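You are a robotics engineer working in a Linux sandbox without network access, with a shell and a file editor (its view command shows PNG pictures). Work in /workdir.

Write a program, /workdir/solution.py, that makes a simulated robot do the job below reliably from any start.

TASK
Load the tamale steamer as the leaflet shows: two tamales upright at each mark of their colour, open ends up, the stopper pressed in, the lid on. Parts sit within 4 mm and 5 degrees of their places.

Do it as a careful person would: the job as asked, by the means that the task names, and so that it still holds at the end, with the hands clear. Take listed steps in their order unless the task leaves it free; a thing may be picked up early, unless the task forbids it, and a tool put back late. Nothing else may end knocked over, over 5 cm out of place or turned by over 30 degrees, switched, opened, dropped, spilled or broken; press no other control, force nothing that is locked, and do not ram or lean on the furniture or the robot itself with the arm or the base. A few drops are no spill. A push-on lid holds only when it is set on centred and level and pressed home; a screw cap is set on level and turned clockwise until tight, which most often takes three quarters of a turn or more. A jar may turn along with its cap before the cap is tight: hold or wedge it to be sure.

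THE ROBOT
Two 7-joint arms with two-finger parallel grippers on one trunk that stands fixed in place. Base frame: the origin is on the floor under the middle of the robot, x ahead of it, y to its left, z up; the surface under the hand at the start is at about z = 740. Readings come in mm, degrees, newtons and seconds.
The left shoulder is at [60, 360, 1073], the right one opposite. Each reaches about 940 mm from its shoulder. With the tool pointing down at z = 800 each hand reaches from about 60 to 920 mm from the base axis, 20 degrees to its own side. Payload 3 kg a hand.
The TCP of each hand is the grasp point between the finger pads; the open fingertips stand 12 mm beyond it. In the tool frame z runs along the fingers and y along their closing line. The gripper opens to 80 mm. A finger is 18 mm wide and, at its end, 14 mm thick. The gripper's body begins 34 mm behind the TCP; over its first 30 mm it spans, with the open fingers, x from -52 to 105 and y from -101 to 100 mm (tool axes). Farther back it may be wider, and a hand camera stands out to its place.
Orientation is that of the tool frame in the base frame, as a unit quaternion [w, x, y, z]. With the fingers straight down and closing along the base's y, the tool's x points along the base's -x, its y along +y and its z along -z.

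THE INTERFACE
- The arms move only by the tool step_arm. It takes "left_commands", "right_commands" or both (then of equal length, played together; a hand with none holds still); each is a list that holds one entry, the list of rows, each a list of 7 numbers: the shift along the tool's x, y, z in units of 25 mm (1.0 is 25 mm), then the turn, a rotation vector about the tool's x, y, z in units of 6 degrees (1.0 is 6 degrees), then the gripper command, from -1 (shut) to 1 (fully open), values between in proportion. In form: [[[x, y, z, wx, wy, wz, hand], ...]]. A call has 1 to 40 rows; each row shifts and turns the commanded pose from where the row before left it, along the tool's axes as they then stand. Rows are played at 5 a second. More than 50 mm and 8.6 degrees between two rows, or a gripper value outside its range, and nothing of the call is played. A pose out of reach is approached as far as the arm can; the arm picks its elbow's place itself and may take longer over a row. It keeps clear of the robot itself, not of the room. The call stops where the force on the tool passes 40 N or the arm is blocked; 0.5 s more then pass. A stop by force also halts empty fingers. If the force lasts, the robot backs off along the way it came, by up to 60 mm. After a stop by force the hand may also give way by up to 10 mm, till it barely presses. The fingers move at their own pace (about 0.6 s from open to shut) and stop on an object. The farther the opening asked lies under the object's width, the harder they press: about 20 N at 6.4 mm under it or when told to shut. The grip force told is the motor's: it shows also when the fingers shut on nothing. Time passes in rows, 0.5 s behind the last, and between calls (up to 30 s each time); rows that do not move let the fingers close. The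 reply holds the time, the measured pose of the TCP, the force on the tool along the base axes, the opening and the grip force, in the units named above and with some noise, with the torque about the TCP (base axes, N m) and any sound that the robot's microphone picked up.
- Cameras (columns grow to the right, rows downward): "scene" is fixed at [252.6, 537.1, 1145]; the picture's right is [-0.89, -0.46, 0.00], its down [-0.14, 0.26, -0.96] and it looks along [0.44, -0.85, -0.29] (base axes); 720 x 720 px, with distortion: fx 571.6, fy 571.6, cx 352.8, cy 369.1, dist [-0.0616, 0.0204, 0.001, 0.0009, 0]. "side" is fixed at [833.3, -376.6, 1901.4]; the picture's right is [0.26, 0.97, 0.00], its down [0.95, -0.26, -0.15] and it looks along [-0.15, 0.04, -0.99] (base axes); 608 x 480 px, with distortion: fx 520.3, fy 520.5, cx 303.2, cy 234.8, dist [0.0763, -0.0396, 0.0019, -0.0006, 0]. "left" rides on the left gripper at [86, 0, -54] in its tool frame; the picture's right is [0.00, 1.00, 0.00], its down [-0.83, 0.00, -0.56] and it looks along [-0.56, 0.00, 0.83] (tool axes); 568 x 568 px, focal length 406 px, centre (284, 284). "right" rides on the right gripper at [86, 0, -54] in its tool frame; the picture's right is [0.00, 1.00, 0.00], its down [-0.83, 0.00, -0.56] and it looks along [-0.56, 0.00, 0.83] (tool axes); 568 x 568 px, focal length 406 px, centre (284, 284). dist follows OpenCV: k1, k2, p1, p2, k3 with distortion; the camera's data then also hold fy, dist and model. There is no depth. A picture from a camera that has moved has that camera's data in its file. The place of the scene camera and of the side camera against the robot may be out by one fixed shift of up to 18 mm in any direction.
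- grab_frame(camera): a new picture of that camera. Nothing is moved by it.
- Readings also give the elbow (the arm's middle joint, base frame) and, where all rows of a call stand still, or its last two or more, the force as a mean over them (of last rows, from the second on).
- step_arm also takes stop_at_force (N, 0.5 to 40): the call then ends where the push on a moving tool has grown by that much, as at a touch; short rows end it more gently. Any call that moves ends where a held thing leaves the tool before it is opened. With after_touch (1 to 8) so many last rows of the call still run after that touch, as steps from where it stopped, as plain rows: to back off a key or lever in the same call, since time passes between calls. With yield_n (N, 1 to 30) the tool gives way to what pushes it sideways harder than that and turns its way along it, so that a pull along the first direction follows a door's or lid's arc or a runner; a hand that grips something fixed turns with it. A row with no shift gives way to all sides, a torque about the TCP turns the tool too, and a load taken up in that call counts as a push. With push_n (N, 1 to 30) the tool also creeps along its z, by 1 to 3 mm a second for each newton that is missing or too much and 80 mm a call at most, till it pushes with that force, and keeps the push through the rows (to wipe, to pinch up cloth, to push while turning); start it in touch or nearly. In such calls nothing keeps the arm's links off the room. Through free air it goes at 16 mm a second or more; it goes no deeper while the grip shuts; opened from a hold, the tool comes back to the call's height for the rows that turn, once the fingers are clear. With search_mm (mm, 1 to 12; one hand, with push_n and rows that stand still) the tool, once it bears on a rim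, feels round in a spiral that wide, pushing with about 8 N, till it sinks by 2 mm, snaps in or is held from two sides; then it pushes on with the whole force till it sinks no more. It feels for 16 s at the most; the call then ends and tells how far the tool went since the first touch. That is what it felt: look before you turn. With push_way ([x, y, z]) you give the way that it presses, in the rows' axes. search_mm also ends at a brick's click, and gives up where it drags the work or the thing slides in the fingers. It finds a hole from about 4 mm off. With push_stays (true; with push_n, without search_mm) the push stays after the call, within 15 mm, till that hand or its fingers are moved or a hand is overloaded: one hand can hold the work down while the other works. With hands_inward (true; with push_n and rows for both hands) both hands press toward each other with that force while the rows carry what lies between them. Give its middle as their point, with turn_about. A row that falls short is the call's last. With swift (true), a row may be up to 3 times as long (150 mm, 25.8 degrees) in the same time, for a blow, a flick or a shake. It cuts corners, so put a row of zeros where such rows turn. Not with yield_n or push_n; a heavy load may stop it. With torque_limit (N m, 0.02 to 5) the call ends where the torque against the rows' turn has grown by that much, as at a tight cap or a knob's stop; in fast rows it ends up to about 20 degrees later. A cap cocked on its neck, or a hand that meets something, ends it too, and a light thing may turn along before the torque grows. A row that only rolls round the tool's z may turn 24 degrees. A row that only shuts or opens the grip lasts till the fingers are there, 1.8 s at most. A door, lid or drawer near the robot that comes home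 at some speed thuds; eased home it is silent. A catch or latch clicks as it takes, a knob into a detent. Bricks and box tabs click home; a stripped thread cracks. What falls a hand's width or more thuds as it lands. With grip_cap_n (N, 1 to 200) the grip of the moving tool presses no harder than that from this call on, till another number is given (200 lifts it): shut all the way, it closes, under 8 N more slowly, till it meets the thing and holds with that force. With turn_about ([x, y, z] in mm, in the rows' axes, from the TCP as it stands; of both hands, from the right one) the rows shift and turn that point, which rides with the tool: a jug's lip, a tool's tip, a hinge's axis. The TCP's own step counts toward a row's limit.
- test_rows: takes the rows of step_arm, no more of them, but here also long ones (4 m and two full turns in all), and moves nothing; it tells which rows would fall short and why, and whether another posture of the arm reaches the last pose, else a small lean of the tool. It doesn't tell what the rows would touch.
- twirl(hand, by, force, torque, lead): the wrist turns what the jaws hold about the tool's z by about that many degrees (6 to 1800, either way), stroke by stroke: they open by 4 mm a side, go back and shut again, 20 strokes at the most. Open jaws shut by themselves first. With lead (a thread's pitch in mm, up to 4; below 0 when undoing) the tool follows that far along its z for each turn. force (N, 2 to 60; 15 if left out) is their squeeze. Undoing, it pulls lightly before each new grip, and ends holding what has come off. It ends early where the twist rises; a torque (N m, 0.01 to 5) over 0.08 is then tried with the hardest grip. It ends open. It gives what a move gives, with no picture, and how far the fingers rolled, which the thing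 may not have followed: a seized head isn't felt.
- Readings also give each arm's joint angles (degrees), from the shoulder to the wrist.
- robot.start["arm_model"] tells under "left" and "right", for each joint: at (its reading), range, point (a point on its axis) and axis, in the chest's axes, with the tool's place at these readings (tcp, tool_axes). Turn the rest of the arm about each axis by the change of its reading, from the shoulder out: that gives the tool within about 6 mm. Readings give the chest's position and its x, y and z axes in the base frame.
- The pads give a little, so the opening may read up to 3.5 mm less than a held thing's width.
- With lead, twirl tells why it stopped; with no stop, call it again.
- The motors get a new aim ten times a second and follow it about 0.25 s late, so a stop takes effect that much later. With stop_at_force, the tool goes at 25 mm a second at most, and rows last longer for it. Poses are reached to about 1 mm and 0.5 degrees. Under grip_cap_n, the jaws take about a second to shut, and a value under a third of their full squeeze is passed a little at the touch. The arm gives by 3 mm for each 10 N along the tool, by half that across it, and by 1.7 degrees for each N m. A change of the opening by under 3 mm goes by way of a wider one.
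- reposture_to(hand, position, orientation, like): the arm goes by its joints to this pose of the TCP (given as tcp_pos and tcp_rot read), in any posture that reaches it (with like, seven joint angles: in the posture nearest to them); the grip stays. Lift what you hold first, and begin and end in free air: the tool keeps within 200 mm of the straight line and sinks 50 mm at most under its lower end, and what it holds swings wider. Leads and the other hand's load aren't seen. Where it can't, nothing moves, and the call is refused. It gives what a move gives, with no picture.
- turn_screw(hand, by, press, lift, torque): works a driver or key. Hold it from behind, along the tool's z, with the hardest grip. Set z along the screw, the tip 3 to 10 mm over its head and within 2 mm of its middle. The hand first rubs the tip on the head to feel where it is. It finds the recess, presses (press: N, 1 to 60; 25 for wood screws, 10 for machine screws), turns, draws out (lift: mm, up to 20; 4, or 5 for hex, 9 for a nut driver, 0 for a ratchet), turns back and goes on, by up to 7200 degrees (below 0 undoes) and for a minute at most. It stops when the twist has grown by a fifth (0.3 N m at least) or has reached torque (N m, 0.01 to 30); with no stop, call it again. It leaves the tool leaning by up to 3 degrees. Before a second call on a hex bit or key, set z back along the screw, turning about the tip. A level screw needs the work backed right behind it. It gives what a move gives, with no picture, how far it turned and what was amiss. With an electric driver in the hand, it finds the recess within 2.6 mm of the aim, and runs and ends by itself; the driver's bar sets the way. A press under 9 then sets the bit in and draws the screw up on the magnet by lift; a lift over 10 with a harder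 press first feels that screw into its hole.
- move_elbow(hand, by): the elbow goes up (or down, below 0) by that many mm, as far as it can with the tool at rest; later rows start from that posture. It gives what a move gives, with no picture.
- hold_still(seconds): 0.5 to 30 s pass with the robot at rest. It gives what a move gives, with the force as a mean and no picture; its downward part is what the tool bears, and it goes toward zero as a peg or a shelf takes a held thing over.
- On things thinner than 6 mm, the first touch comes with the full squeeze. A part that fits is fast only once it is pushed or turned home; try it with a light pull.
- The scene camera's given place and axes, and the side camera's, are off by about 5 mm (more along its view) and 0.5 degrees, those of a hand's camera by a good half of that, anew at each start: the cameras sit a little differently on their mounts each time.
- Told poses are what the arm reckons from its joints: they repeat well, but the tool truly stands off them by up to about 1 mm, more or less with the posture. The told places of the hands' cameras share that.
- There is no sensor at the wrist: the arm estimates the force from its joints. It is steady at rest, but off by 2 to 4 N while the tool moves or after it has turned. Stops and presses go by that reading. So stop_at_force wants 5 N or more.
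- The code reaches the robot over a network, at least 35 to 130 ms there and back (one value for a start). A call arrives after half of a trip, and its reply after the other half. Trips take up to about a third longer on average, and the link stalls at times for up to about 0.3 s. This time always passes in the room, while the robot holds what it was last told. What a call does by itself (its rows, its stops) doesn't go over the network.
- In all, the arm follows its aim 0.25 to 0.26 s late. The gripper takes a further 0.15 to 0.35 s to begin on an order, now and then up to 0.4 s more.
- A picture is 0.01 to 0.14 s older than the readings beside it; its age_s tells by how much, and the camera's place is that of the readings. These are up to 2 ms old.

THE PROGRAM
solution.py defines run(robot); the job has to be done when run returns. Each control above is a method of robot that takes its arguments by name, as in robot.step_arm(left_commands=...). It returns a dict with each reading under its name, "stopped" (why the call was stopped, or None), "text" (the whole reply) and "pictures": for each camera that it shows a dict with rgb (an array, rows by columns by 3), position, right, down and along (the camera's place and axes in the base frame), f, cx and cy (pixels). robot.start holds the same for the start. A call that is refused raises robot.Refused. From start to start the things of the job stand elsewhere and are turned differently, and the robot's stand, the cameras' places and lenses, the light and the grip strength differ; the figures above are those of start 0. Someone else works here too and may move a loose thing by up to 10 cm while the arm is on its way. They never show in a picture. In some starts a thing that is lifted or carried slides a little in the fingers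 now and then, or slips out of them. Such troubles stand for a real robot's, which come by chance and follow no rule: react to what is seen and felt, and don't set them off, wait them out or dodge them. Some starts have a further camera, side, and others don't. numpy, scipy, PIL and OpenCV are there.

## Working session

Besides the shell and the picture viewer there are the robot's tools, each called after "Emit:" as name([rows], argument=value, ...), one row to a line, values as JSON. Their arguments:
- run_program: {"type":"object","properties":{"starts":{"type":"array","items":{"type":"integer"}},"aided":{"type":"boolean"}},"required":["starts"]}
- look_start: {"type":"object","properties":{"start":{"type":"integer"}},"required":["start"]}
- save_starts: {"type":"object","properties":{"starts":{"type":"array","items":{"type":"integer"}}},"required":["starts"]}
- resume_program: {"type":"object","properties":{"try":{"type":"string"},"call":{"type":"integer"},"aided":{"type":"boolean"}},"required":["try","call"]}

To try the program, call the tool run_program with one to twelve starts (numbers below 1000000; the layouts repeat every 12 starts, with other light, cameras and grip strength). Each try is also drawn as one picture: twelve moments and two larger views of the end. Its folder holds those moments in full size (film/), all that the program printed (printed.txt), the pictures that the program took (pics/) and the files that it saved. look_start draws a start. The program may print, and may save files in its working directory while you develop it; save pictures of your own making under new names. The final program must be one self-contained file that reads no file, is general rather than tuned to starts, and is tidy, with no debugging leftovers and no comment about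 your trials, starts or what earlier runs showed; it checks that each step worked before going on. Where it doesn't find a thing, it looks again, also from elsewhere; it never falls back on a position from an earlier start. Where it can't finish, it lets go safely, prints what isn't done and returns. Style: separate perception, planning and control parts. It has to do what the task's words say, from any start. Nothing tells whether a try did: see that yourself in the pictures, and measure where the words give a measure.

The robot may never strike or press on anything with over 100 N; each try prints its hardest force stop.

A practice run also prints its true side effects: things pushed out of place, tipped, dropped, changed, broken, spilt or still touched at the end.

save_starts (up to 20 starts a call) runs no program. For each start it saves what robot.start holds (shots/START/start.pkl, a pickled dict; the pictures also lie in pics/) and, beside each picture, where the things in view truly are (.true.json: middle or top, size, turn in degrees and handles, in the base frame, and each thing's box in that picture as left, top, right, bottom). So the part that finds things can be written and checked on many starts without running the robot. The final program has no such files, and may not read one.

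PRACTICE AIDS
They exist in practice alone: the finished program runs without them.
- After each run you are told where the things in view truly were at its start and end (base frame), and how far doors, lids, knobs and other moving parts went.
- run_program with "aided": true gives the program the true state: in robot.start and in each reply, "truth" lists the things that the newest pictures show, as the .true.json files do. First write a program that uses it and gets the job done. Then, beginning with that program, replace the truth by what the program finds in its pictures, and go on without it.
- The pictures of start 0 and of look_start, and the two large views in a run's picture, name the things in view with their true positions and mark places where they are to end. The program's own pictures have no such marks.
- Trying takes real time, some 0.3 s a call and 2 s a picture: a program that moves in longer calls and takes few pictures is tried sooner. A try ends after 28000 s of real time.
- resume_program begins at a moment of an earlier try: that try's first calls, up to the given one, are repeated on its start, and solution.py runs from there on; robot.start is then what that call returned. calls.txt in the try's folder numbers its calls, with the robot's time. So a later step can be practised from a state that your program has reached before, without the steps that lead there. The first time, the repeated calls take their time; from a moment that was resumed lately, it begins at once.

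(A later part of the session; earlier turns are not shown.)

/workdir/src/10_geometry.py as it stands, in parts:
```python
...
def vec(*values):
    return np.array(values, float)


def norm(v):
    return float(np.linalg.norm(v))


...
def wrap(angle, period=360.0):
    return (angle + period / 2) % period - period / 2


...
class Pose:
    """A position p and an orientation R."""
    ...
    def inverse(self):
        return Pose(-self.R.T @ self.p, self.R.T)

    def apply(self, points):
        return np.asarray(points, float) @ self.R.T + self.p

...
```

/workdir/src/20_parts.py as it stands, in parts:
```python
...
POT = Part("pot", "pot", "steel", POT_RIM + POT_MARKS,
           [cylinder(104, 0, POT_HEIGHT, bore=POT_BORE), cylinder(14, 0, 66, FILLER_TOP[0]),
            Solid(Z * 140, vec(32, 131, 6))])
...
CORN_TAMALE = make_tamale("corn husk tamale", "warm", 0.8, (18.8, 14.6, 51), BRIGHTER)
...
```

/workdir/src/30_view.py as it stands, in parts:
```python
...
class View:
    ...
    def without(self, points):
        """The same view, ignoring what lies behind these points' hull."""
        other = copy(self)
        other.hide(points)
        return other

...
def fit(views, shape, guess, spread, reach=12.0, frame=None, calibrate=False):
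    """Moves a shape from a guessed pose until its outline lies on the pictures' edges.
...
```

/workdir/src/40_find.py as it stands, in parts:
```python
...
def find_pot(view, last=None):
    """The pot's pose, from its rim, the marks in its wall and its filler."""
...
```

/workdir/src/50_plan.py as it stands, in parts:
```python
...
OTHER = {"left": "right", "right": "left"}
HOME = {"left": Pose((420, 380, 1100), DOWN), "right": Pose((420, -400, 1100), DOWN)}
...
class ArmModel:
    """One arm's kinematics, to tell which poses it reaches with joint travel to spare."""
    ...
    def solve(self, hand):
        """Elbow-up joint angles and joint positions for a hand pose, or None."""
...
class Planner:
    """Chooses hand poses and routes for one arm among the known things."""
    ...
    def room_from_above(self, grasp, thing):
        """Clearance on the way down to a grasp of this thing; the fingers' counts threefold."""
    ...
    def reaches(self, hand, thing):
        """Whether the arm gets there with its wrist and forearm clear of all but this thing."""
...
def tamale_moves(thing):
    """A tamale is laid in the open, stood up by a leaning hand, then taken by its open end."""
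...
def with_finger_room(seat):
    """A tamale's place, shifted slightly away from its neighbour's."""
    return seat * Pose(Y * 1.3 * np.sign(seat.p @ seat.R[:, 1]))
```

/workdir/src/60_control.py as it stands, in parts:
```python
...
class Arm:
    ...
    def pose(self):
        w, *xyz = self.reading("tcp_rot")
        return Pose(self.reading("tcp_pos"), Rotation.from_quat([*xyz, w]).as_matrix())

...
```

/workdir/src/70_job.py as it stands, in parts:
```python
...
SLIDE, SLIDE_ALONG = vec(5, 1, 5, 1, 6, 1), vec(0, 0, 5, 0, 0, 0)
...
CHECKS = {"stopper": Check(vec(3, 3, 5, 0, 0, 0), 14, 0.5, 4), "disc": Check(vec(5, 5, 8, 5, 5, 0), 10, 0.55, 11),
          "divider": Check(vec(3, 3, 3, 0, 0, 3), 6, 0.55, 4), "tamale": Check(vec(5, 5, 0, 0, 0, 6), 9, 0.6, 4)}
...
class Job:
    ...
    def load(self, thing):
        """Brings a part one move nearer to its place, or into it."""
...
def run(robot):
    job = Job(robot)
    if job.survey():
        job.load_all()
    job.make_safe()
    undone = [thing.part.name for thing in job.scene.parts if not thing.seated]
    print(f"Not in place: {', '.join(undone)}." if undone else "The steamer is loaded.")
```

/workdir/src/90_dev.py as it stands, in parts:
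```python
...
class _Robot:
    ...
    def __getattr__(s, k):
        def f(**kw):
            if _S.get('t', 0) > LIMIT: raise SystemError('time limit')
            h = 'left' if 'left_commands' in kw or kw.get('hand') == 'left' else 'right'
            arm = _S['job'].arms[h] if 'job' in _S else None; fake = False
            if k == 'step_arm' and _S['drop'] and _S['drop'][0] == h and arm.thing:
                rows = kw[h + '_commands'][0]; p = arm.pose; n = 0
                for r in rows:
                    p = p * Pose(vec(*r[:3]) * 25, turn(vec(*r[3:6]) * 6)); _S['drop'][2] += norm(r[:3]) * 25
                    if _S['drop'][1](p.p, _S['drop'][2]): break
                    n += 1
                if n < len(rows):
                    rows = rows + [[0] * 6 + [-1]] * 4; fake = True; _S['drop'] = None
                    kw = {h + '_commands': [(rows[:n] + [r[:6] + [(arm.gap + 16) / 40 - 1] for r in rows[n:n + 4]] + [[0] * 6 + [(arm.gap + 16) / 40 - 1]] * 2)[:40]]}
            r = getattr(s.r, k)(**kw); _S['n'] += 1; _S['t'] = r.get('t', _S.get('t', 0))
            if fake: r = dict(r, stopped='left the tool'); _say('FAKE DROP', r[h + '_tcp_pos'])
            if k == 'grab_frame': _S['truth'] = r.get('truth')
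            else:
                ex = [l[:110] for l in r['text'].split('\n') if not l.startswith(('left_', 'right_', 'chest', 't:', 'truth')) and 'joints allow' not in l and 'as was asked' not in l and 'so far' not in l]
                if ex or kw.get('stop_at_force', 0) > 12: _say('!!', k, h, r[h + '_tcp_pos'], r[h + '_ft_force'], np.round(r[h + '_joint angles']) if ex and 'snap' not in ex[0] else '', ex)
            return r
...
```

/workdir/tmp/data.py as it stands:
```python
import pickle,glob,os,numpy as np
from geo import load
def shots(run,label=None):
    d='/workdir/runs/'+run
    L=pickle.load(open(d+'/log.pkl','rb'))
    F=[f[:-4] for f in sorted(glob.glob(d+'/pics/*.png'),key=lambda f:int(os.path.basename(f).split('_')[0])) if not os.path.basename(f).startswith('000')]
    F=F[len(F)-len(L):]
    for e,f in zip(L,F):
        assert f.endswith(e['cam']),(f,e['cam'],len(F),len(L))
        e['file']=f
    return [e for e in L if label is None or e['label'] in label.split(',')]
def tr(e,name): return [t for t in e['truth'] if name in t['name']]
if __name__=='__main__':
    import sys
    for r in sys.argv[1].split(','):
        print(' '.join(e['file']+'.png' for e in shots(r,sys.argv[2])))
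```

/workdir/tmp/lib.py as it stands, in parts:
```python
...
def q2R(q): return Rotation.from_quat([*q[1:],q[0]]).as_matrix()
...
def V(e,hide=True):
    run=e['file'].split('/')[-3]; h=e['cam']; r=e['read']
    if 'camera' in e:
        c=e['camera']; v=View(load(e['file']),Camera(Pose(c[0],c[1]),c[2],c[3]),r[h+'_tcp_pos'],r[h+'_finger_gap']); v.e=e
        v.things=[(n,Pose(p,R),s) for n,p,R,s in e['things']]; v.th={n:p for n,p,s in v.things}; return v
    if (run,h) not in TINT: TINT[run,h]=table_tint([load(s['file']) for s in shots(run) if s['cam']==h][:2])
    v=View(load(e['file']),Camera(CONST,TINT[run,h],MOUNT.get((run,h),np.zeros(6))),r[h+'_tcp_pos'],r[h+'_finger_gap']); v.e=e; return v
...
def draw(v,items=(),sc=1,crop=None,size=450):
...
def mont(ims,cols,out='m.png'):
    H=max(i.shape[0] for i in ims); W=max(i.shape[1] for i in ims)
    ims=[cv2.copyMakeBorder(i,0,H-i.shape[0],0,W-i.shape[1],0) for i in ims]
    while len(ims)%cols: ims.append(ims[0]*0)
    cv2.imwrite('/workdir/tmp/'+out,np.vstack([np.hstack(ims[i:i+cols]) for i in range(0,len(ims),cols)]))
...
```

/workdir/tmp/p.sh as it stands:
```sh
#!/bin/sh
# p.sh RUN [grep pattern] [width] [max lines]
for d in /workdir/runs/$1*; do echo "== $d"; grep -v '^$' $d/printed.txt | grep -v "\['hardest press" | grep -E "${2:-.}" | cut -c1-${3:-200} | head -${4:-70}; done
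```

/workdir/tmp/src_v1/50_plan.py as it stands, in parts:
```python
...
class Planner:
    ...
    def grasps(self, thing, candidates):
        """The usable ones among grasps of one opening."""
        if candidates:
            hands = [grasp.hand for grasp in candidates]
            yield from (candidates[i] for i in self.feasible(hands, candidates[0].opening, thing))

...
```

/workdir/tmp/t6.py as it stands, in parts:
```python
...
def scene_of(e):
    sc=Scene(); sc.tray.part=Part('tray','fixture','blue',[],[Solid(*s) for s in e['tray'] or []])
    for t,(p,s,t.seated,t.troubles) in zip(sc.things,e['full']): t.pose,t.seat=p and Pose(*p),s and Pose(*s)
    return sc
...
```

View /workdir/tmp/m.png

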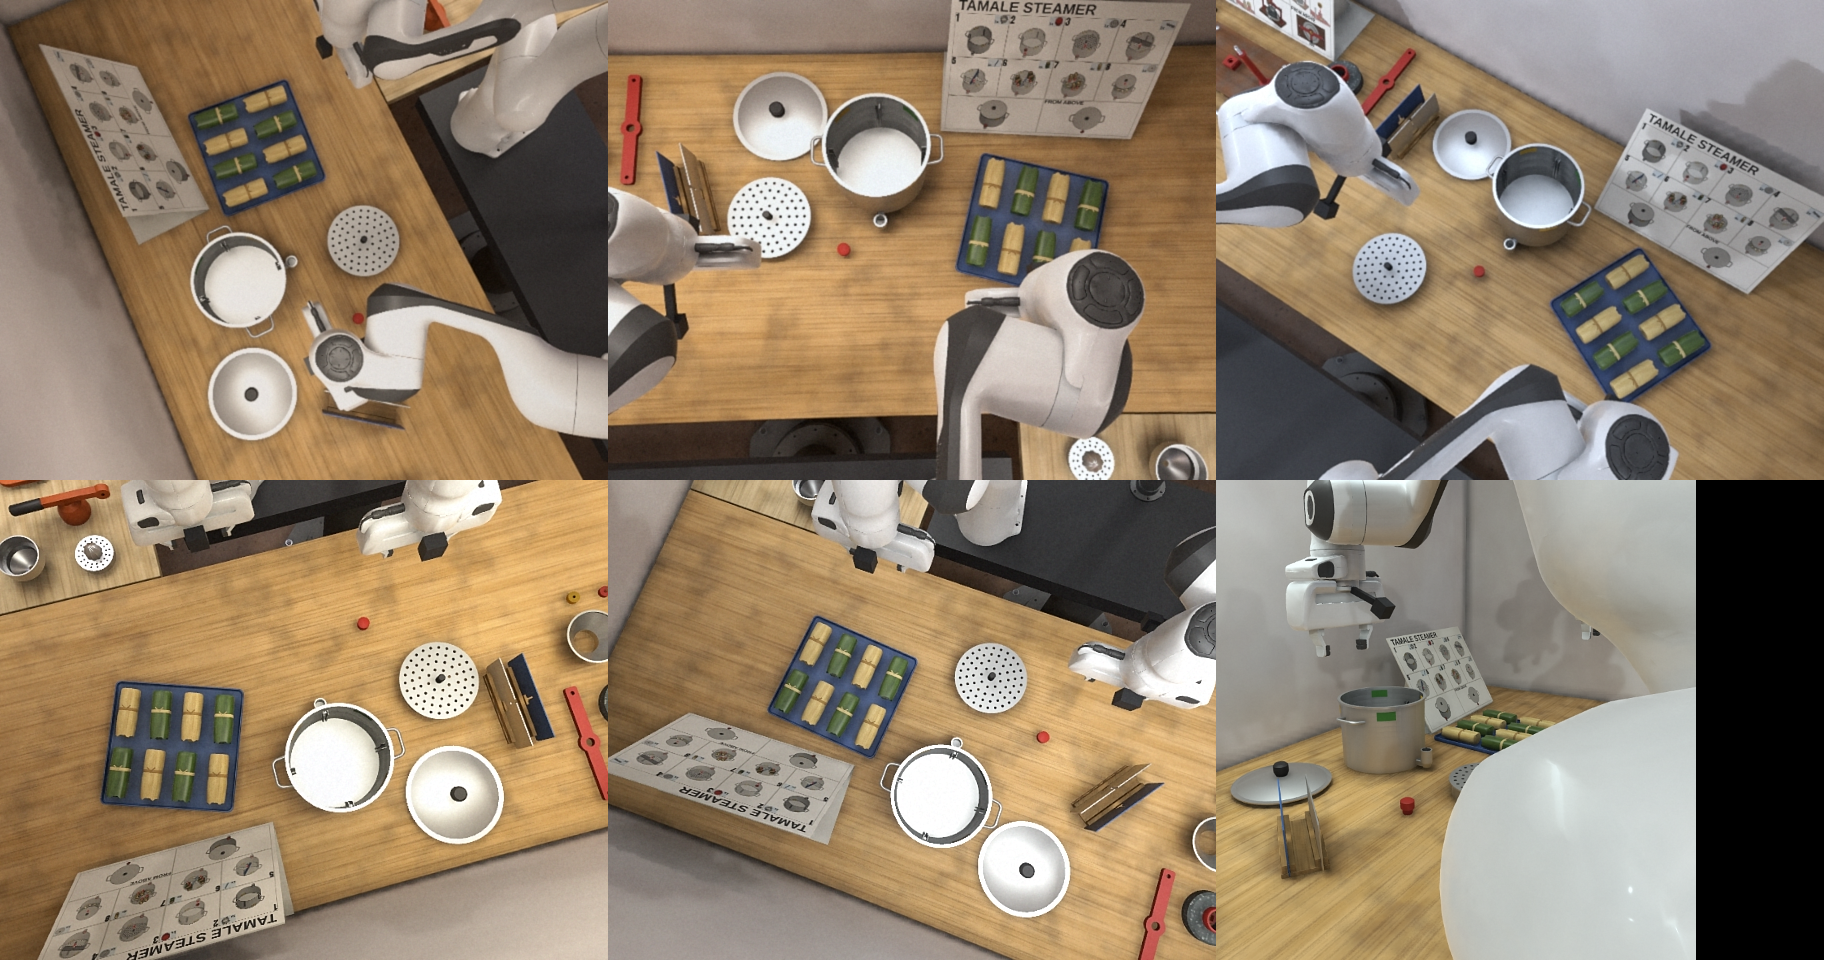

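```bash
cd /workdir/tmp && python - <<'EOF'
from lib import *
def ray(s,uv):
    c=json.load(open('../shots/%d/pics/000_side.json'%s))
    K=np.array([[c['f'],0,c['cx']],[0,c.get('fy',c['f']),c['cy']],[0,0,1]]); p=cv2.undistortPoints(np.array([[uv]],float),K,np.array(c.get('dist',[0]*5),float))[0,0]
    return vec(*c['position']),vec(*c['right'])*p[0]+vec(*c['down'])*p[1]+vec(*c['along'])
def at(s,uv,z):
    o,d=ray(s,uv); return (o+d*(z-o[2])/d[2]).round()
for s,pts,top in ((2,[(208,210),(135,66)],[(125,217),(38,45)]),(4,[(333,130),(523,139)],[]),(6,[(379,205),(533,293)],[(431,108)]),(0,[(274,342),(80,393)],[(283,452)]),(26,[(245,283),(75,232)],[(208,347)])):
    T=json.load(open('../shots/%d/pics/000_side.true.json'%s)); T=T if isinstance(T,list) else T.get('things',T)
    print(s,[at(s,p,740) for p in pts],[[at(s,p,z) for z in (980,1020)] for p in top],[(t['name'][-4:],t['centre'][:2],t['yaw']) for t in T if 'tray' in t['name'] or 'pot' in t['name']])
EOF
```

```text
2 [array([ 779., -446.,  740.]), array([ 796., -869.,  740.])] [[array([ 928., -445.,  980.]), array([ 921., -433., 1020.])], [array([ 950., -872.,  980.]), array([ 942., -847., 1020.])]] [(' pot', [747.0, -240.0], -90.0), ('tray', [595.0, -546.0], -94.0)]
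4 [array([ 848., -380.,  740.]), array([ 816., -805.,  740.])] [] [('tray', [630.0, -566.0], -105.0)]
6 [array([ 855., -367.,  740.]), array([ 852., -793.,  740.])] [[array([1013., -367.,  980.]), array([ 985., -370., 1020.])]] [('tray', [631.0, -578.0], -117.0), (' pot', [747.0, -240.0], -90.0)]
0 [array([ 869., -452.,  740.]), array([ 862., -874.,  740.])] [[array([1038., -466.,  980.]), array([1029., -462., 1020.])]] []
26 [array([ 768., -442.,  740.]), array([ 794., -875.,  740.])] [[array([ 906., -432.,  980.]), array([ 901., -425., 1020.])]] [('tray', [595.0, -546.0], -94.0)]
```

```bash
cd /workdir/tmp && ./p.sh 031_start74 . 170 400 | grep -A40 'STEP corn' | head -44; cat > t12.py <<'EOF'
from t6 import *
st=pickle.load(open('../shots/0/start.pkl','rb'))
E=[e for e in shots('031_start74') if e['step']=='corn husk tamale']
print([(e['n'],e['label']) for e in E][:22])
EOF
python t12.py
```

```text
  [350 640] STEP corn husk tamale 9 
  [351 647] !! step_arm right [668.6, -433.7, 901.4] [0.1, -4.2, -4.0] [ 41.  36. -52. 111.  37.  51.  52.] ['head pan, tilt: [-13.8, 51.0]']
  [353 650] !! step_arm right [656.4, -446.7, 904.6] [0.1, -4.0, -1.7] [ 29.  28. -40. 115.  24.  46. -22.] ['head pan, tilt: [-13.8, 51.0]']
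  [355 653] !! step_arm right [668.8, -445.8, 813.9] [-2.0, -1.4, -1.3] [ 24.  39. -33. 111.  33.  40. -26.] ['head pan, tilt: [-13.8, 51.0]']
  [356 656] !! step_arm right [668.8, -447.0, 767.7] [3.7, -0.2, 1.2] [ 21.  45. -29. 109.  36.  36. -28.] ['head pan, tilt: [-13.8, 51.0]']
  [357 656] !! step_arm right [668.8, -446.9, 767.8] [4.1, 0.0, 1.1] [ 21.  45. -29. 109.  36.  36. -28.] ['head pan, tilt: [-13.8, 51.0]']
  [358 658] !! step_arm right [668.8, -446.9, 767.7] [3.9, -0.8, 1.8] [ 21.  45. -29. 109.  36.  36. -28.] ['head pan, tilt: [-13.8, 51.0]']
  [359 660] !! step_arm right [668.1, -447.6, 817.9] [3.8, -0.4, -2.6] [ 24.  39. -34. 111.  33.  40. -26.] ['head pan, tilt: [-13.8, 51.0]']
  [360 664] !! step_arm right [499.7, -59.7, 798.6] [1.1, 0.2, -0.9] [ 54.  27. -17. 130.  19.  25. -39.] ['head pan, tilt: [-13.8, 51.0]']
  [361 666] !! step_arm right [500.3, -60.3, 769.6] [1.1, -0.7, -0.1] [ 52.  31. -15. 128.  20.  23. -40.] ['head pan, tilt: [-13.8, 51.0]']
  [362 667] !! step_arm right [500.0, -60.2, 763.7] [-0.2, -0.6, 0.6] [ 51.  32. -14. 128.  21.  22. -40.] ['head pan, tilt: [-13.8, 51.0]']
  [363 668] !! step_arm right [500.1, -60.2, 763.7] [0.2, -0.3, -0.7] [ 51.  32. -14. 128.  21.  22. -40.] ['head pan, tilt: [-13.8, 51.0]']
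  [364 670] !! step_arm right [499.8, -60.2, 853.6] [0.1, -0.3, -2.3] [ 55.  19. -20. 131.  12.  32. -35.] ['head pan, tilt: [-13.8, 51.0]']
  [365 673] !! step_arm right [489.0, -55.9, 901.0] [-0.5, 0.6, -1.3] [ 72.  14. -36. 132.  14.  37.  46.] ['head pan, tilt: [-13.8, 51.0]']
  [367 676] !! step_arm right [494.5, -70.1, 901.0] [-1.2, -0.1, -1.5] [ 60.  12. -26. 133.   8.  37. -33.] ['head pan, tilt: [-13.8, 51.0]']
  [369 679] !! step_arm right [505.1, -52.1, 804.0] [0.7, 1.8, -0.5] [ 60.  46. -24.  95.   3.  79. -25.] ['head pan, tilt: [-13.8, 51.0]']
  [370 682] !! step_arm right [504.4, -52.3, 758.8] [0.5, -1.9, 0.7] [ 59.  51. -23.  94.   4.  76. -24.] ['head pan, tilt: [-13.8, 51.0]']
  [371 683] !! step_arm right [504.4, -52.3, 758.9] [0.1, -2.0, 0.8] [ 59.  51. -23.  94.   4.  76. -24.] ['head pan, tilt: [-13.8, 51.0]']
  [372 684] !! step_arm right [505.5, -51.9, 758.7] [-2.3, -0.8, -2.0] [ 58.  52. -22.  93.   4.  76. -25.] ['head pan, tilt: [-13.8, 51.0]']
  [373 685] !! step_arm right [504.7, -51.9, 758.3] [-0.9, -2.0, -0.7] [ 59.  51. -23.  94.   4.  76. -24.] ['head pan, tilt: [-13.8, 51.0]']
  [374 686] !! step_arm right [504.8, -52.1, 758.3] [-0.9, -1.8, -1.2] [ 59.  51. -23.  94.   4.  76. -24.] ['head pan, tilt: [-13.8, 51.0]']
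  [375 688] !! step_arm right [504.8, -52.1, 758.2] [-1.4, -2.1, -0.4] [ 59.  51. -23.  93.   4.  76. -24.] ['head pan, tilt: [-13.8, 51.0]']
  [376 689] !! step_arm right [505.1, -51.8, 808.8] [-0.4, -2.7, -0.1] [ 60.  46. -25.  95.   2.  79. -25.] ['head pan, tilt: [-13.8, 51.0]']
  [377 694] !! step_arm right [501.4, -60.8, 837.5] [-1.5, 1.4, -0.4] [  10.   38.   14.  104.   28.   77. -147.] ['head pan, tilt: [-13.8, 51.0]']
  [378 696] !! step_arm right [500.8, -60.5, 809.3] [0.5, 1.6, -2.2] [  10.   41.   14.  103.   27.   74. -148.] ['head pan, tilt: [-13.8, 51.0]']
  [379 697] !! step_arm right [501.2, -60.6, 801.4] [-0.2, 0.0, 1.2] [  10.   42.   14.  103.   27.   74. -148.] ['head pan, tilt: [-13.8, 51.0]']
  [380 699] !! step_arm right [501.2, -60.7, 801.4] [-0.5, 0.3, 1.6] [  10.   42.   14.  103.   27.   74. -148.] ['head pan, tilt: [-13.8, 51.0]']
  [381 700] !! step_arm right [532.1, -75.5, 874.9] [0.1, -2.4, 1.0] [   8.   38.   14.   98.   26.   84. -145.] ['head pan, tilt: [-13.8, 51.0]']
  [382 706] !! step_arm right [489.6, -56.1, 934.9] [0.5, -5.9, -0.9] [ 46.   8. -11. 131.   2.  42.  49.] ['head pan, tilt: [-13.8, 51.0]']
  [384 710] !! step_arm right [493.9, -70.4, 935.4] [0.3, -1.5, -0.2] [ 38.   7.  -4. 132.   1.  41. -32.] ['head pan, tilt: [-13.8, 51.0]']
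  [386 711] !! step_arm right [498.7, -59.1, 888.8] [1.3, -3.2, -0.1] [ 44.  14.  -9. 131.   3.  35. -32.] ['head pan, tilt: [-13.8, 51.0]']
  [387 714] !! step_arm right [498.5, -59.3, 841.9] [-0.2, -0.7, 0.7] [ 42.  20.  -8. 131.   4.  29. -33.] ['head pan, tilt: [-13.8, 51.0]']
  [388 715] !! step_arm right [498.7, -59.3, 842.9] [-2.5, 0.1, -0.3] [ 42.  20.  -8. 131.   4.  30. -33.] ['head pan, tilt: [-13.8, 51.0]']
  [389 717] !! step_arm right [499.4, -59.5, 842.8] [-0.8, 1.0, -1.0] [ 42.  20.  -7. 131.   5.  30. -34.] ['head pan, tilt: [-13.8, 51.0]']
  [390 718] !! step_arm right [498.8, -60.1, 892.9] [-1.3, -1.3, -2.2] [ 42.  13.  -8. 131.   3.  36. -32.] ['head pan, tilt: [-13.8, 51.0]']
  [391 722] !! step_arm right [789.6, -182.0, 1024.5] [-1.7, 0.1, -1.3] [ 24.  42. -16.  64.  11.  75. -36.] ['head pan, tilt: [-13.8, 51.0]']
  [393 724] !! step_arm right [789.8, -181.9, 992.7] [-1.0, 1.3, -0.9] [ 24.  43. -15.  67.  11.  71. -36.] ['head pan, tilt: [-13.8, 51.0]']
  [394 729] !! step_arm right [789.0, -182.2, 887.2] [-0.9, -1.5, -3.4] [ 24.  50. -15.  72.  14.  60. -38.] ['head pan, tilt: [-13.8, 51.0]']
  [395 730] !! step_arm right [789.4, -181.4, 887.2] [-0.6, -1.4, -0.5] [ 24.  50. -15.  72.  14.  61. -38.] ['head pan, tilt: [-13.8, 51.0]']
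  [396 732] !! step_arm right [790.0, -181.5, 879.0] [1.0, 0.9, -1.7] [ 24.  51. -15.  71.  14.  60. -38.] ['head pan, tilt: [-13.8, 51.0]']
  [397 733] !! step_arm right [789.9, -181.4, 878.9] [1.4, 0.6, -3.0] [ 24.  50. -15.  72.  13.  59. -38.] ['head pan, tilt: [-13.8, 51.0]']
[(352, 'close_view'), (354, 'close_view'), (366, 'close_view'), (368, 'close_view'), (383, 'close_view'), (385, 'close_view'), (392, 'stand_in_pot'), (405, 'look_into_pot'), (408, 'look_into_pot'), (410, 'close_view'), (412, 'close_view'), (415, 'look_into_pot'), (417, 'close_view'), (419, 'close_view'), (421, 'close_view'), (423, 'close_view'), (425, 'search'), (427, 'search'), (429, 'search'), (431, 'search'), (433, 'search'), (435, 'search')]
```

```bash
cd /workdir/tmp && sed -i "s/('left_', 'right_', 'chest', 't:', 'truth')/('left_', 'right_', 'chest', 't:', 'truth', 'head')/" ../src/90_dev.py && ./p.sh 031_start74 'judge|locate|Loading|askew|STEP|drag|grip' 170 400 | head -48; cat > t12.py <<'EOF'
from t6 import *
st=pickle.load(open('../shots/0/start.pkl','rb'))
E={e['n']:e for e in shots('031_start74')}
sc=scene_of(E[415]); t=sc.parts[9]; print(t.pose.p,t.pose.yaw,t.pose.tilt)
P={k:Planner(ArmModel(st,k),sc,HOME[OTHER[k]].p) for k in OTHER}
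for mv in tamale_moves(t):
    r=np.array([P['right'].room_from_above(g,t) for g in mv.grasps]); i=r.argmax(); print(mv.tilt,len(r),r.max(),P['right'].reaches(mv.grasps[i].hand,t),P['right'].model.solve(mv.grasps[i].hand) is not None)
mont([draw(V(E[n]),[(t.part.top,t.pose)],sc=.9) for n in (392,405,410,412)],2)
EOF
python t12.py
```

```text
== /workdir/runs/031_start74
  [17 38] STEP stopper 0 
  [35 65] judge stoppe True [ 0.3  0.6 -0.3] [0. 0. 0.] sup 0.67 pot [ 765.3 -240.   741.1] 0.1  0.0 err [0.6 0.4 0.6] (26.0 0)
  [35 65] STEP rack 1 
  [56 104] judge rack True [ 0.4 -0.1  6.8] [-0.6 -0.2  0. ] sup 0.78 pot [ 765.2 -239.5  741.7] -0.0  0.6 ERR [0.5 0.7 8.4] (-171.0 0)
  [56 104] STEP wide divider 2 
  [91 166] judge wide d True [-0.4  0.9  1. ] [ 0.   0.  -0.1] sup 0.87 pot [ 765.3 -239.2  741.1] 0.0  0.0 err [-0.5  0.4  2.1] (-90.0 0)
  [91 166] STEP narrow divider 3 
  [123 228] judge narrow True [-0.9  0.6  0.6] [ 0.  0. -0.] sup 0.93 pot [ 765.  -239.1  741.1] -0.0  0.0 err [-0.9  0.5  1.8] (180.0 0)
  [123 228] STEP banana leaf tamale 7 
  [180 330] judge banana True [0.2 1.1 0. ] [ 0.  0. -2.] sup 0.93 pot [ 764.9 -239.3  740.9] 0.1  0.0 err [0.1 0.4 0.9] (135.0 0)
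  [180 330] STEP banana leaf tamale 5 
  [234 430] judge banana True [ 0.6 -1.6  0. ] [0.  0.  1.7] sup 0.88 pot [ 764.8 -239.3  741. ] 0.1  0.0 err [-0.1  1.1  1. ] (136.0 0)
  [234 430] STEP banana leaf tamale 6 
  [293 535] judge banana True [-0.4  1.   0. ] [0.  0.  0.3] sup 0.92 pot [ 764.7 -239.1  740.9] 0.2  0.0 err [0.  0.6 0.9] (136.0 0)
  [293 535] STEP banana leaf tamale 4 
  [350 640] judge banana True [-1.1 -0.4  0. ] [0.  0.  0.2] sup 0.89 pot [ 764.9 -238.9  741.2] 0.1  0.0 err [0.5 0.8 1.2] (135.0 0)
  [350 640] STEP corn husk tamale 9 
  [405 743] judge corn h False [1.4 3.6 0. ] [ 0.   0.  -0.4] sup 0.95 pot [ 765.  -239.1  741. ] 0.2  0.0 err [0.7 0.3 1. ] (45.0 0)
Loading the corn husk tamale: it doesn't sit in its place.
  [408 752] judge corn h False [1.4 3.6 0. ] [ 0.   0.  -0.6] sup 0.94 pot [ 765.  -239.1  741.2] 0.2  0.0 err [0.7 0.4 1.2] (45.0 0)
  [412 761] askew 60 0.53 (array([ 788. , -171.9,  865.1]), 34)
  [412 761] locate corn h [ 791.6 -189.2  831.6] yaw 37 tilt 12.0 ERR [  3.6 -10.2   3.6] (45.0 0) score 0.65
  [412 761] drag corn h [ 791.6 -189.2  831.6] yaw 37 tilt 12.0 ERR [  3.6 -10.2   3.6] (45.0 0)
Loading the corn husk tamale: it lies where no hand can grip it.
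  [415 788] judge corn h False [1.4 3.6 0. ] [ 0.   0.  -0.6] sup 0.92 pot [ 765. -239.  741.] 0.2  0.0 err [0.6 0.4 1. ] (45.0 0)
  [423 810] askew 200 0.33 (array([ 800.3, -170.8,  835.3]), 29)
Loading the corn husk tamale: the corn husk tamale is nowhere to be seen.
  [448 887] judge corn h False [1.3 3.6 0. ] [ 0.   0.  -0.5] sup 0.94 pot [ 764.9 -238.9  741. ] 0.2  0.0 err [0.5 0.5 1. ] (45.0 0)
  [452 896] locate corn h [ 790.8 -183.5  830.6] yaw 23 tilt 6.6 ERR [ 2.8 -4.5  2.6] (45.0 0) score 0.69
  [452 896] drag corn h [ 790.8 -183.5  830.6] yaw 23 tilt 6.6 ERR [ 2.8 -4.5  2.6] (45.0 0)
Loading the corn husk tamale: it lies where no hand can grip it.
  [455 916] judge corn h False [1.4 3.6 0. ] [ 0.   0.  -0.6] sup 0.95 pot [ 764.9 -238.9  741. ] 0.2  0.0 err [0.6 0.5 1. ] (45.0 0)
  [463 937] askew 200 0.46 (array([ 788.2, -169.1,  831.9]), 13)
Loading the corn husk tamale: the corn husk tamale is nowhere to be seen.
  [487 1006] judge corn h False [1.3 3.6 0. ] [ 0.   0.  -0.8] sup 0.95 pot [ 764.9 -238.9  741. ] 0.2  0.0 err [0.5 0.5 1. ] (45.0 0)
  [491 1015] locate corn h [ 793.  -185.3  830.6] yaw 42 tilt 8.0 ERR [ 5.  -6.3  2.6] (45.0 0) score 0.81
  [491 1015] drag corn h [ 793.  -185.3  830.6] yaw 42 tilt 8.0 ERR [ 5.  -6.3  2.6] (45.0 0)
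Loading the corn husk tamale: it lies where no hand can grip it.
  [494 1033] judge corn h False [1.4 3.6 0. ] [ 0.   0.  -0.7] sup 0.96 pot [ 764.8 -239.2  741. ] 0.2  0.0 err [0.5 0.3 1. ] (45.0 0)
  [502 1054] askew 200 0.51 (array([ 787.7, -175.6,  831.7]), 5)
Loading the corn husk tamale: the corn husk tamale is nowhere to be seen.
  [526 1123] judge corn h False [1.4 3.6 0. ] [ 0.   0.  -0.9] sup 0.95 pot [ 764.9 -238.9  740.8] 0.2  0.0 err [0.5 0.6 0.8] (45.0 0)
  [534 1144] askew 200 0.44 (array([ 791.7, -168. ,  832. ]), 15)
Loading the corn husk tamale: the corn husk tamale is nowhere to be seen.
  [559 1215] judge corn h False [1.4 3.6 0. ] [ 0.   0.  -0.7] sup 0.95 pot [ 765.  -238.7  741. ] 0.2  0.0 err [0.6 0.7 1. ] (45.0 0)
  [563 1224] locate corn h [ 792.8 -183.   830.1] yaw 39 tilt 5.9 ERR [ 4.8 -4.   2.1] (45.0 0) score 0.73
  [563 1224] drag corn h [ 792.8 -183.   830.1] yaw 39 tilt 5.9 ERR [ 4.8 -4.   2.1] (45.0 0)
[ 791.56 -189.16  831.64] 37.3778244866367 11.99564586693876
ready 2 -17.449975625878665 True True
0 324 -11.168175799857408 True True
0 40 -16.258487073691185 True True
0 40 -16.258487073691185 False True
0 50 -13.723747183830142 True True
```

View /workdir/tmp/m.png

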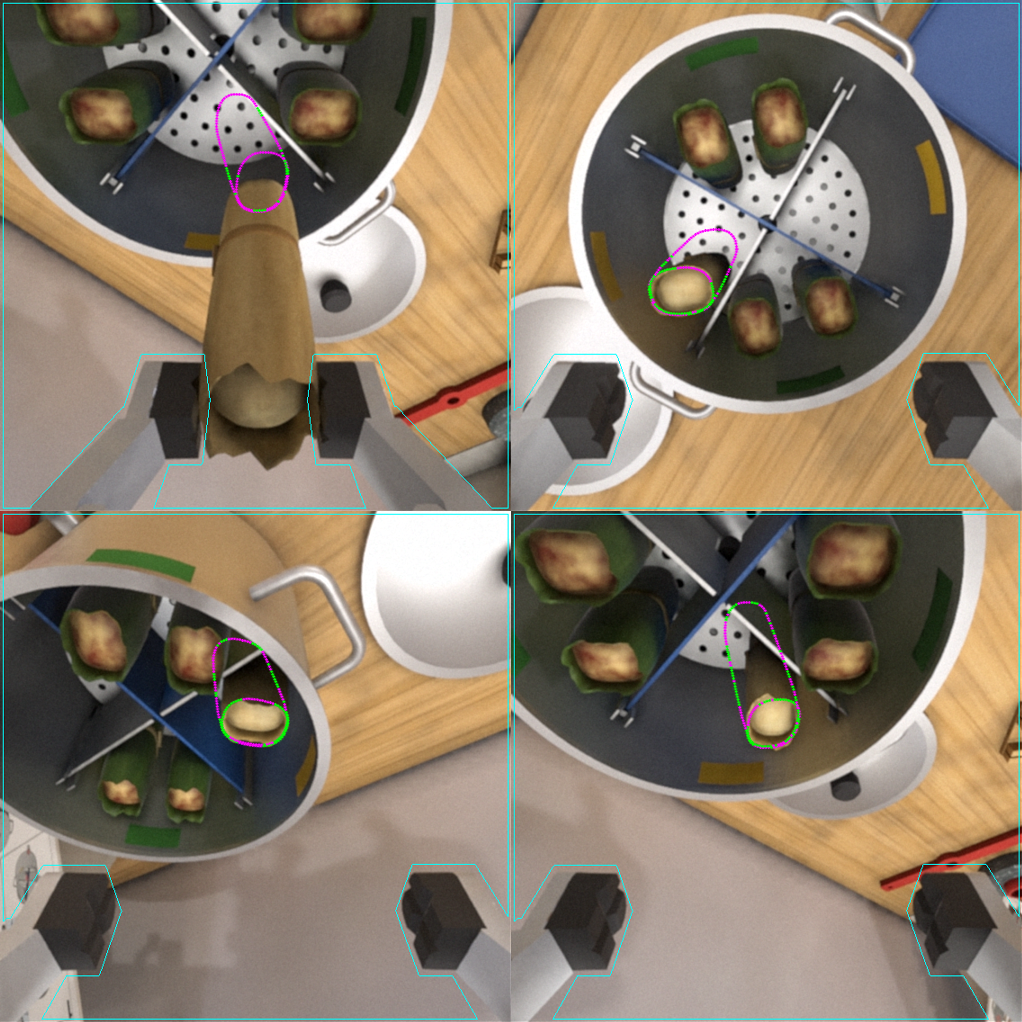

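```bash
cd /workdir/tmp && cat ../src/30_view.py
```

```text
# ======================================================================================
# Perception: pictures and outline fitting
# ======================================================================================

# Changes of log R, G, B as changes of brightness, redness and blueness.
OPPONENT = np.array([[0.3, 0.5, 0.2], [2.5, -2.5, 0.0], [0.0, -1.8, 1.8]])
MOUNT_SPREAD = vec(3, 3, 3, 0.35, 0.35, 0.35)
ON_SURFACE = vec(30, 30, 0, 0, 0, 30)
NEAR_SURFACE = vec(30, 30, 1.5, 0, 0, 30)

Camera = namedtuple("Camera", "on_hand tint mount")
Fit = namedtuple("Fit", "pose support seen")


def log_colours(rgb):
    """Log brightness, redness and blueness of a picture."""
    logs = np.log(cv2.GaussianBlur(rgb.astype(np.float32), (0, 0), 1.0) + 6)
    return logs[..., 1], logs[..., 0] - logs[..., 1], logs[..., 2] - logs[..., 1]


def table_tint(pictures):
    """Redness and blueness of the table top, which fills most of these pictures."""
    fields = np.hstack([np.reshape(log_colours(p["rgb"])[1:], (2, -1)) for p in pictures])
    return np.median(fields[:, fields[1] < np.percentile(fields[1], 10) + 0.2], axis=1)


def name_colours(light, red, blue, glare):
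    """Masks by colour name; glare marks where the red channel is overexposed."""
    grey = (blue > 0.2) & (blue < 0.65) & (abs(red + 0.2) < 0.22)
    green = (red + 0.55 * blue < -0.18) & (red < -0.04) & (blue < 0.4) & ~glare
    return {"red": (red > 0.35) & (blue > 0.1), "green": green,
            "blue": (blue > 0.55) & (red < -0.33) & (blue - red > 1.05),
            "warm": (abs(red) < 0.3) & (blue < 0.22) & ~green | glare,
            "steel": grey & (light > 4.3), "black": grey & (light < 4.6)}


def camera_pose(picture):
    axes = np.stack([picture[key] for key in ("right", "down", "along")], 1)
    return Pose(picture["position"], turn(turn_vector(axes)))


class View:
    """A hand camera's picture, with its colours taken relative to the table's."""

    def __init__(self, picture, camera, tcp, gap):
        self.rgb = np.asarray(picture["rgb"], np.float32)
        self.focal, self.centre = picture["f"], vec(picture["cx"], picture["cy"]) - 0.5
        self.hand, self.gap = Pose(tcp, camera_pose(picture).R @ camera.on_hand.R.T), gap
        self.told = self.hand * camera.on_hand
        self.remount(camera.mount)
        self.light, redness, blueness = log_colours(self.rgb)
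        self.redness, self.blueness = redness - camera.tint[0], blueness - camera.tint[1]
        self.colours = name_colours(self.light, self.redness, self.blueness,
                                    glare=self.light + redness > np.log(250))
        self.clear = np.zeros(self.light.shape, bool)
        self.clear[3:-3, 3:-3] = True
        self.hide_hand(self.hand, gap)
        self.horizon = np.full(self.light.shape, 1e4, np.float32)
        self.finds = {}

    def remount(self, mount):
        """Corrects the told camera pose by a shift and a turn in the camera's axes."""
        self.mount = mount
        self.eye = self.told * Pose(mount[:3], turn(mount[3:]))

    def depth(self, points):
        return np.maximum((points - self.eye.p) @ self.eye.R[:, 2], 10.0)

    def project(self, points):
        sideways = (points - self.eye.p) @ self.eye.R[:, :2]
        return self.centre + self.focal * sideways / self.depth(points)[..., None]

    def rays(self, pixels):
        return (pixels - self.centre) / self.focal @ self.eye.R[:, :2].T + self.eye.R[:, 2]

    def on_level(self, pixels, z):
        """The points at height z that these pixels show."""
        rays = self.rays(pixels)
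        return self.eye.p + rays * ((z - self.eye.p[2]) / np.minimum(rays[..., 2:], -0.01))

    def cover(self, points):
        """Mask of the pixels behind the convex hull of these points."""
        mask = np.zeros(self.light.shape, np.uint8)
        corners = np.round(self.project(points) * 8).astype(np.int32)
        return cv2.fillConvexPoly(mask, cv2.convexHull(corners), 1, shift=3) > 0

    def hide(self, points):
        self.clear = self.clear & ~self.cover(points)

    def hide_hand(self, hand, gap):
        for corners in FINGER_HULLS:
            for finger in on_both_fingers(corners, gap):
                self.hide(hand.apply(finger))

    def hide_behind(self, distances):
        """Notes how deep each pixel sees before it meets the solids that have these distances."""
        size = len(self.light)
        ticks = np.arange(2.5, size, 6)
        rays = self.rays(np.stack(np.meshgrid(ticks, ticks), -1).reshape(-1, 2))
        depth, going = np.full(len(rays), 60.0), np.arange(len(rays))
        for _ in range(40):
            free = np.clip(distances(self.eye.p + rays[going] * depth[going, None]), 0, 1e4)
            depth[going] += free / np.linalg.norm(rays[going], axis=1)
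            going = going[(free > 1.5) & (depth[going] < 900)]
        self.horizon = cv2.resize(np.float32(depth.reshape(len(ticks), -1)), (size, size),
                                  interpolation=cv2.INTER_NEAREST)

    def unmasked(self):
        """The same view with nothing hidden."""
        other = copy(self)
        other.clear = np.ones_like(self.clear)
        return other

    def without(self, points):
        """The same view, ignoring what lies behind these points' hull."""
        other = copy(self)
        other.hide(points)
        return other

    def sample(self, field, points):
        return read(field, self.project(points))

    def mask(self, colour):
        """The pixels of a named colour."""
        return self.clear & self.colours[colour]


def read(field, pixels):
    """Values of a picture or mask at rows of pixel coordinates; zero outside it."""
    grid = np.asarray(pixels, np.float32)
    values = cv2.remap(np.asarray(field, np.float32), grid.reshape(-1, grid.shape[-2], 2), None,
                       cv2.INTER_LINEAR)
    return values.reshape(grid.shape[:-1] + field.shape[2:])


def outline(view, corners, spacing=3.0):
    """Points along the silhouette of a convex body, with outward normals in the picture."""
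    pixels = view.project(corners)
    order = cv2.convexHull(pixels.astype(np.float32), returnPoints=False)[:, 0]
    order = np.append(order, order[0])
    steps = np.diff(pixels[order], axis=0)
    lengths = np.hypot(*steps.T) + 1e-9
    run = np.concatenate([[0], np.cumsum(lengths)])
    stations = np.arange(0, run[-1] * 0.9999, max(spacing, run[-1] / 400))
    side = np.searchsorted(run, stations, "right") - 1
    share = (stations - run[side]) / lengths[side]
    start, end = corners[order[side]], corners[order[side + 1]]
    share = share / (share + (1 - share) * view.depth(end) / view.depth(start))
    normals = steps[side][:, ::-1] * vec(1, -1) / lengths[side, None]
    return start + (end - start) * share[:, None], normals


def nearest_edges(view, pixels, normals, reach, piece):
    """Offset along each normal of the clearest edge within reach, and that edge's strength."""
    offsets = np.arange(-reach - 2, reach + 2.01, 0.5)
    profiles = read(view.rgb, pixels[:, None] + normals[:, None] * offsets[:, None])
    slopes = ndimage.gaussian_filter(profiles, (1.0, 1.6, 0), order=(0, 1, 0), mode="nearest")
    slopes = 2 * slopes / (profiles.mean(1, keepdims=True) + 12) @ OPPONENT.T
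    strength = np.linalg.norm(slopes, axis=2) if piece.contrast is None else -slopes @ piece.contrast
    before, here, after = strength[:, 2:-4], strength[:, 3:-3], strength[:, 4:-2]
    offsets = offsets[3:-3]
    candidates = pixels[:, None] + normals[:, None] * offsets[:, None]
    clear = read(view.clear, candidates) > 0.99
    if piece.colour:
        inside = candidates - normals[:, None] * vec(3, 7)[:, None, None, None]
        clear &= read(view.mask(piece.colour), inside).max(0) > 0.3
    peaks = np.maximum(here, 0) * ((here >= before) & (here > after) & clear)
    best = np.argmax(np.sqrt(peaks) * np.exp(-0.5 * (offsets / reach) ** 2), axis=1)
    pick = np.arange(len(best)), best
    bend = np.minimum(before[pick] + after[pick] - 2 * here[pick], -1e-9)
    return offsets[best] + np.clip((before[pick] - after[pick]) / bend, -1, 1) / 4, peaks[pick]


def turned_toward(view, piece, pose):
    return piece.side * (pose.inverse().apply(view.eye.p)[2] - piece.corners[0, 2]) >= 0


def match_outline(view, shape, pose, reach):
    """Visible outline points of a shape, their normals, and their edges' offsets and strengths."""
    matches, open_to_view, total = [], view.clear.copy(), 0
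    for piece in (piece for piece in shape if turned_toward(view, piece, pose)):
        corners = pose.apply(piece.corners)
        points, normals = outline(view, corners)
        if piece.faces:
            outward = ((points - pose.p) @ pose.R * vec(1, 1, 0)) @ pose.R.T * piece.faces
            sight = view.eye.p - points
            slant = np.linalg.norm(outward, axis=1) * np.linalg.norm(sight, axis=1)
            facing = np.sum(outward * sight, axis=1) > 0.2 * slant
            points, normals = points[facing], normals[facing]
        if len(points) == 0:
            continue
        pixels = view.project(points)
        keep = read(open_to_view, pixels) > 0.99
        in_front = read(view.horizon, pixels) + 6 > view.depth(points)
        total += np.sum((keep | (read(view.clear, pixels) < 0.99)) * np.where(in_front, 1, 0.3))
        keep &= in_front
        if keep.any():
            edges = nearest_edges(view, pixels[keep], normals[keep], reach, piece)
            matches.append((points[keep], normals[keep], *edges))
        if piece.hides and piece is not shape[-1]:
            open_to_view &= ~view.cover(corners)
    if not matches:
        return np.zeros((0, 3)), np.zeros((0, 2)), np.zeros(0), np.zeros(0), total
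    return (*map(np.concatenate, zip(*matches)), total)


def outline_equations(view, shape, pose, pivot, reach):
    """How each outline point moves with the shape's pose and with the mount, and its edge."""
    points, normals, offsets, strengths, total = match_outline(view, shape, pose, reach)
    outward = np.sum(normals * (view.project(points) - view.centre), 1, keepdims=True)
    gain = np.hstack([normals * view.focal, -outward]) @ view.eye.R.T / view.depth(points)[:, None]
    slopes = [sign * part @ frame.R for sign, frame in ((1, pivot), (-1, view.eye))
              for part in (gain, np.radians(np.cross(points - frame.p, gain)))]
    return np.hstack(slopes), offsets, strengths, np.array([total])


def fit(views, shape, guess, spread, reach=12.0, frame=None, calibrate=False):
    """Moves a shape from a guessed pose until its outline lies on the pictures' edges.

    spread tells how far it may shift along and turn about the axes of frame (by default level
    axes through the shape). With calibrate, the camera's mount is adjusted as well, so that it
    suits both the shape and the finger pads.
    The Fit tells what share of the visible outline has an edge, and what share is visible.
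    """
    frame = frame or Pose(guess.p)
    scale = np.concatenate([spread, MOUNT_SPREAD * calibrate])
    state = np.concatenate([np.zeros(6), views[0].mount / MOUNT_SPREAD * calibrate])
    pose = guess
    for width in np.maximum(reach * vec(1, 1, 0.7, 0.5, 0.3, 0.2, 0), 2.5):
        pivot = Pose(frame.apply(state[:3] * scale[:3]), frame.R)
        blocks = [outline_equations(view, shape, pose, pivot, width) for view in views]
        for view in views if calibrate else ():
            pads = [Piece(pad, DARKER) for pad in on_both_fingers(PAD, view.gap)]
            blocks.append(outline_equations(view.unmasked(), pads, view.hand, pivot, width))
            blocks[-1][0][:, :6] = 0
        slopes, offsets, strengths, totals = map(np.concatenate, zip(*blocks))
        slopes, step = slopes * scale, np.zeros(12)
        for tolerance in width * vec(0.8, 0.5, 0.4, 0.3, 0.3):
            misfit = (offsets - slopes @ step) / tolerance
            weighted = slopes.T * np.minimum(strengths / 0.05, 1) / (1 + misfit ** 2) ** 2 / width
            step = np.linalg.solve(weighted @ slopes + np.eye(12), weighted @ offsets - state)
        state += step
        change = state * scale
        pose = frame * Pose(change[:3], turn(change[3:6])) * frame.inverse() * guess
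        for view in views if calibrate else ():
            view.remount(change[6:])
    on_edge = (abs(offsets - slopes @ step) < 1.5) * np.clip(strengths / 0.02 - 0.5, 0, 1)
    return Fit(pose, on_edge.sum() / max(len(on_edge), 20), len(on_edge) / max(totals.sum(), 1))
```

```bash
cd /workdir/tmp && cat > t13.py <<'EOF'
from t6 import *
from multiprocessing import Pool
def one(run):
    out=[]; E=shots(run)
    for a,b in zip(E,E[1:]):
        if a['label']=='stand_in_pot' and b['label']=='look_into_pot':
            sc=scene_of(a); r=a['read']; hand=Pose(r['right_tcp_pos'],q2R(r['right_tcp_rot']))
            t=max((t for t in sc.tamales if t.pose),key=lambda t:t.pose.p[2]); va,vb=V(a),V(b)
            f0=fit([va],t.part.shape,t.pose,SLIDE_ALONG,8,hand)
            f1=fit([va],t.part.shape,f0.pose,vec(0,1,2,2,0,0),5,hand)
            f2=fit([va],t.part.shape,f0.pose,vec(1,1,2,2,2,0),5,hand)
            pot=find_pot(vb,sc.pot.pose); seat=pot*t.seat
            j=fit([vb],t.part.top,seat,CHECKS['tamale'].spread,9)
            aim=pot*with_finger_room(t.seat)
            err=hand.R.T@(j.pose.p-aim.p); 
            foot=lambda p:hand.R.T@(p.apply(Z*-52)-f0.pose.apply(Z*-52))
            cp=fit([va.without(t.pose.apply(t.skin))],POT.shape,sc.pot.pose,vec(3,3,1,0,0,0),10)
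            d=(seat.inverse()*j.pose)
            out.append([t.part is CORN_TAMALE,np.sign(t.seat.p@t.seat.R[:,1]),wrap(t.seat.yaw),*err[:2],*foot(f1.pose)[:2],*foot(f2.pose)[:2],f0.support,f1.support,j.support,norm(d.p),*d.p[:2],d.yaw,*(hand.R.T@(cp.pose.p-sc.pot.pose.p))[:2],*(hand.inverse()*t.pose).p,r['right_finger_gap'],int(run.split('start')[1]),a['n']])
    return out
runs=[os.path.basename(p) for p in sorted(glob.glob('../runs/027_*')+glob.glob('../runs/031_*'))] if len(sys.argv)<2 else [os.path.basename(p) for k in sys.argv[1].split(',') for p in sorted(glob.glob('../runs/%s_*'%k))]
with Pool(6) as p: D=np.array(sum(p.map(one,runs),[]),float)
np.save('place.npy',D); D=D[D[:,11]>.7]
for c in (0,1):
    d=D[D[:,0]==c]; print('corn' if c else 'green',len(d),'err mean',d[:,3:5].mean(0),'sd',d[:,3:5].std(0),'f1 y',d[:,6].mean().round(2),d[:,6].std().round(2),'corr',np.corrcoef(d[:,4],d[:,6])[0,1].round(2),'f2',d[:,7:9].mean(0),d[:,7:9].std(0),np.corrcoef(d[:,3],d[:,7])[0,1].round(2),'grip y',d[:,19].mean().round(2),d[:,19].std().round(2),np.corrcoef(d[:,4],d[:,19])[0,1].round(2))
    print(' dist',np.sort(d[:,12])[::-1][:12],'yaw',np.sort(abs(d[:,15]))[::-1][:6])
EOF
nproc; python t13.py
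```

```text
2
green 56 err mean [-0.71 -0.03] sd [0.56 0.57] f1 y 0.09 0.43 corr 0.58 f2 [0.54 0.07] [0.39 0.43] 0.67 grip y -0.0 0.29 0.29
 dist [2.59 2.56 2.51 2.35 2.32 2.12 2.01 2.   1.99 1.98 1.97 1.94] yaw [2.67 2.21 1.96 1.96 1.78 1.75]
corn 53 err mean [-0.17  0.58] sd [0.6  0.61] f1 y 0.03 0.28 corr 0.45 f2 [0.13 0.01] [0.36 0.27] 0.53 grip y 0.03 0.33 -0.05
 dist [3.85 3.51 2.78 2.75 2.52 2.47 2.4  2.36 2.29 2.21 2.16 2.14] yaw [1.5  1.25 1.23 1.17 1.17 1.11]
```

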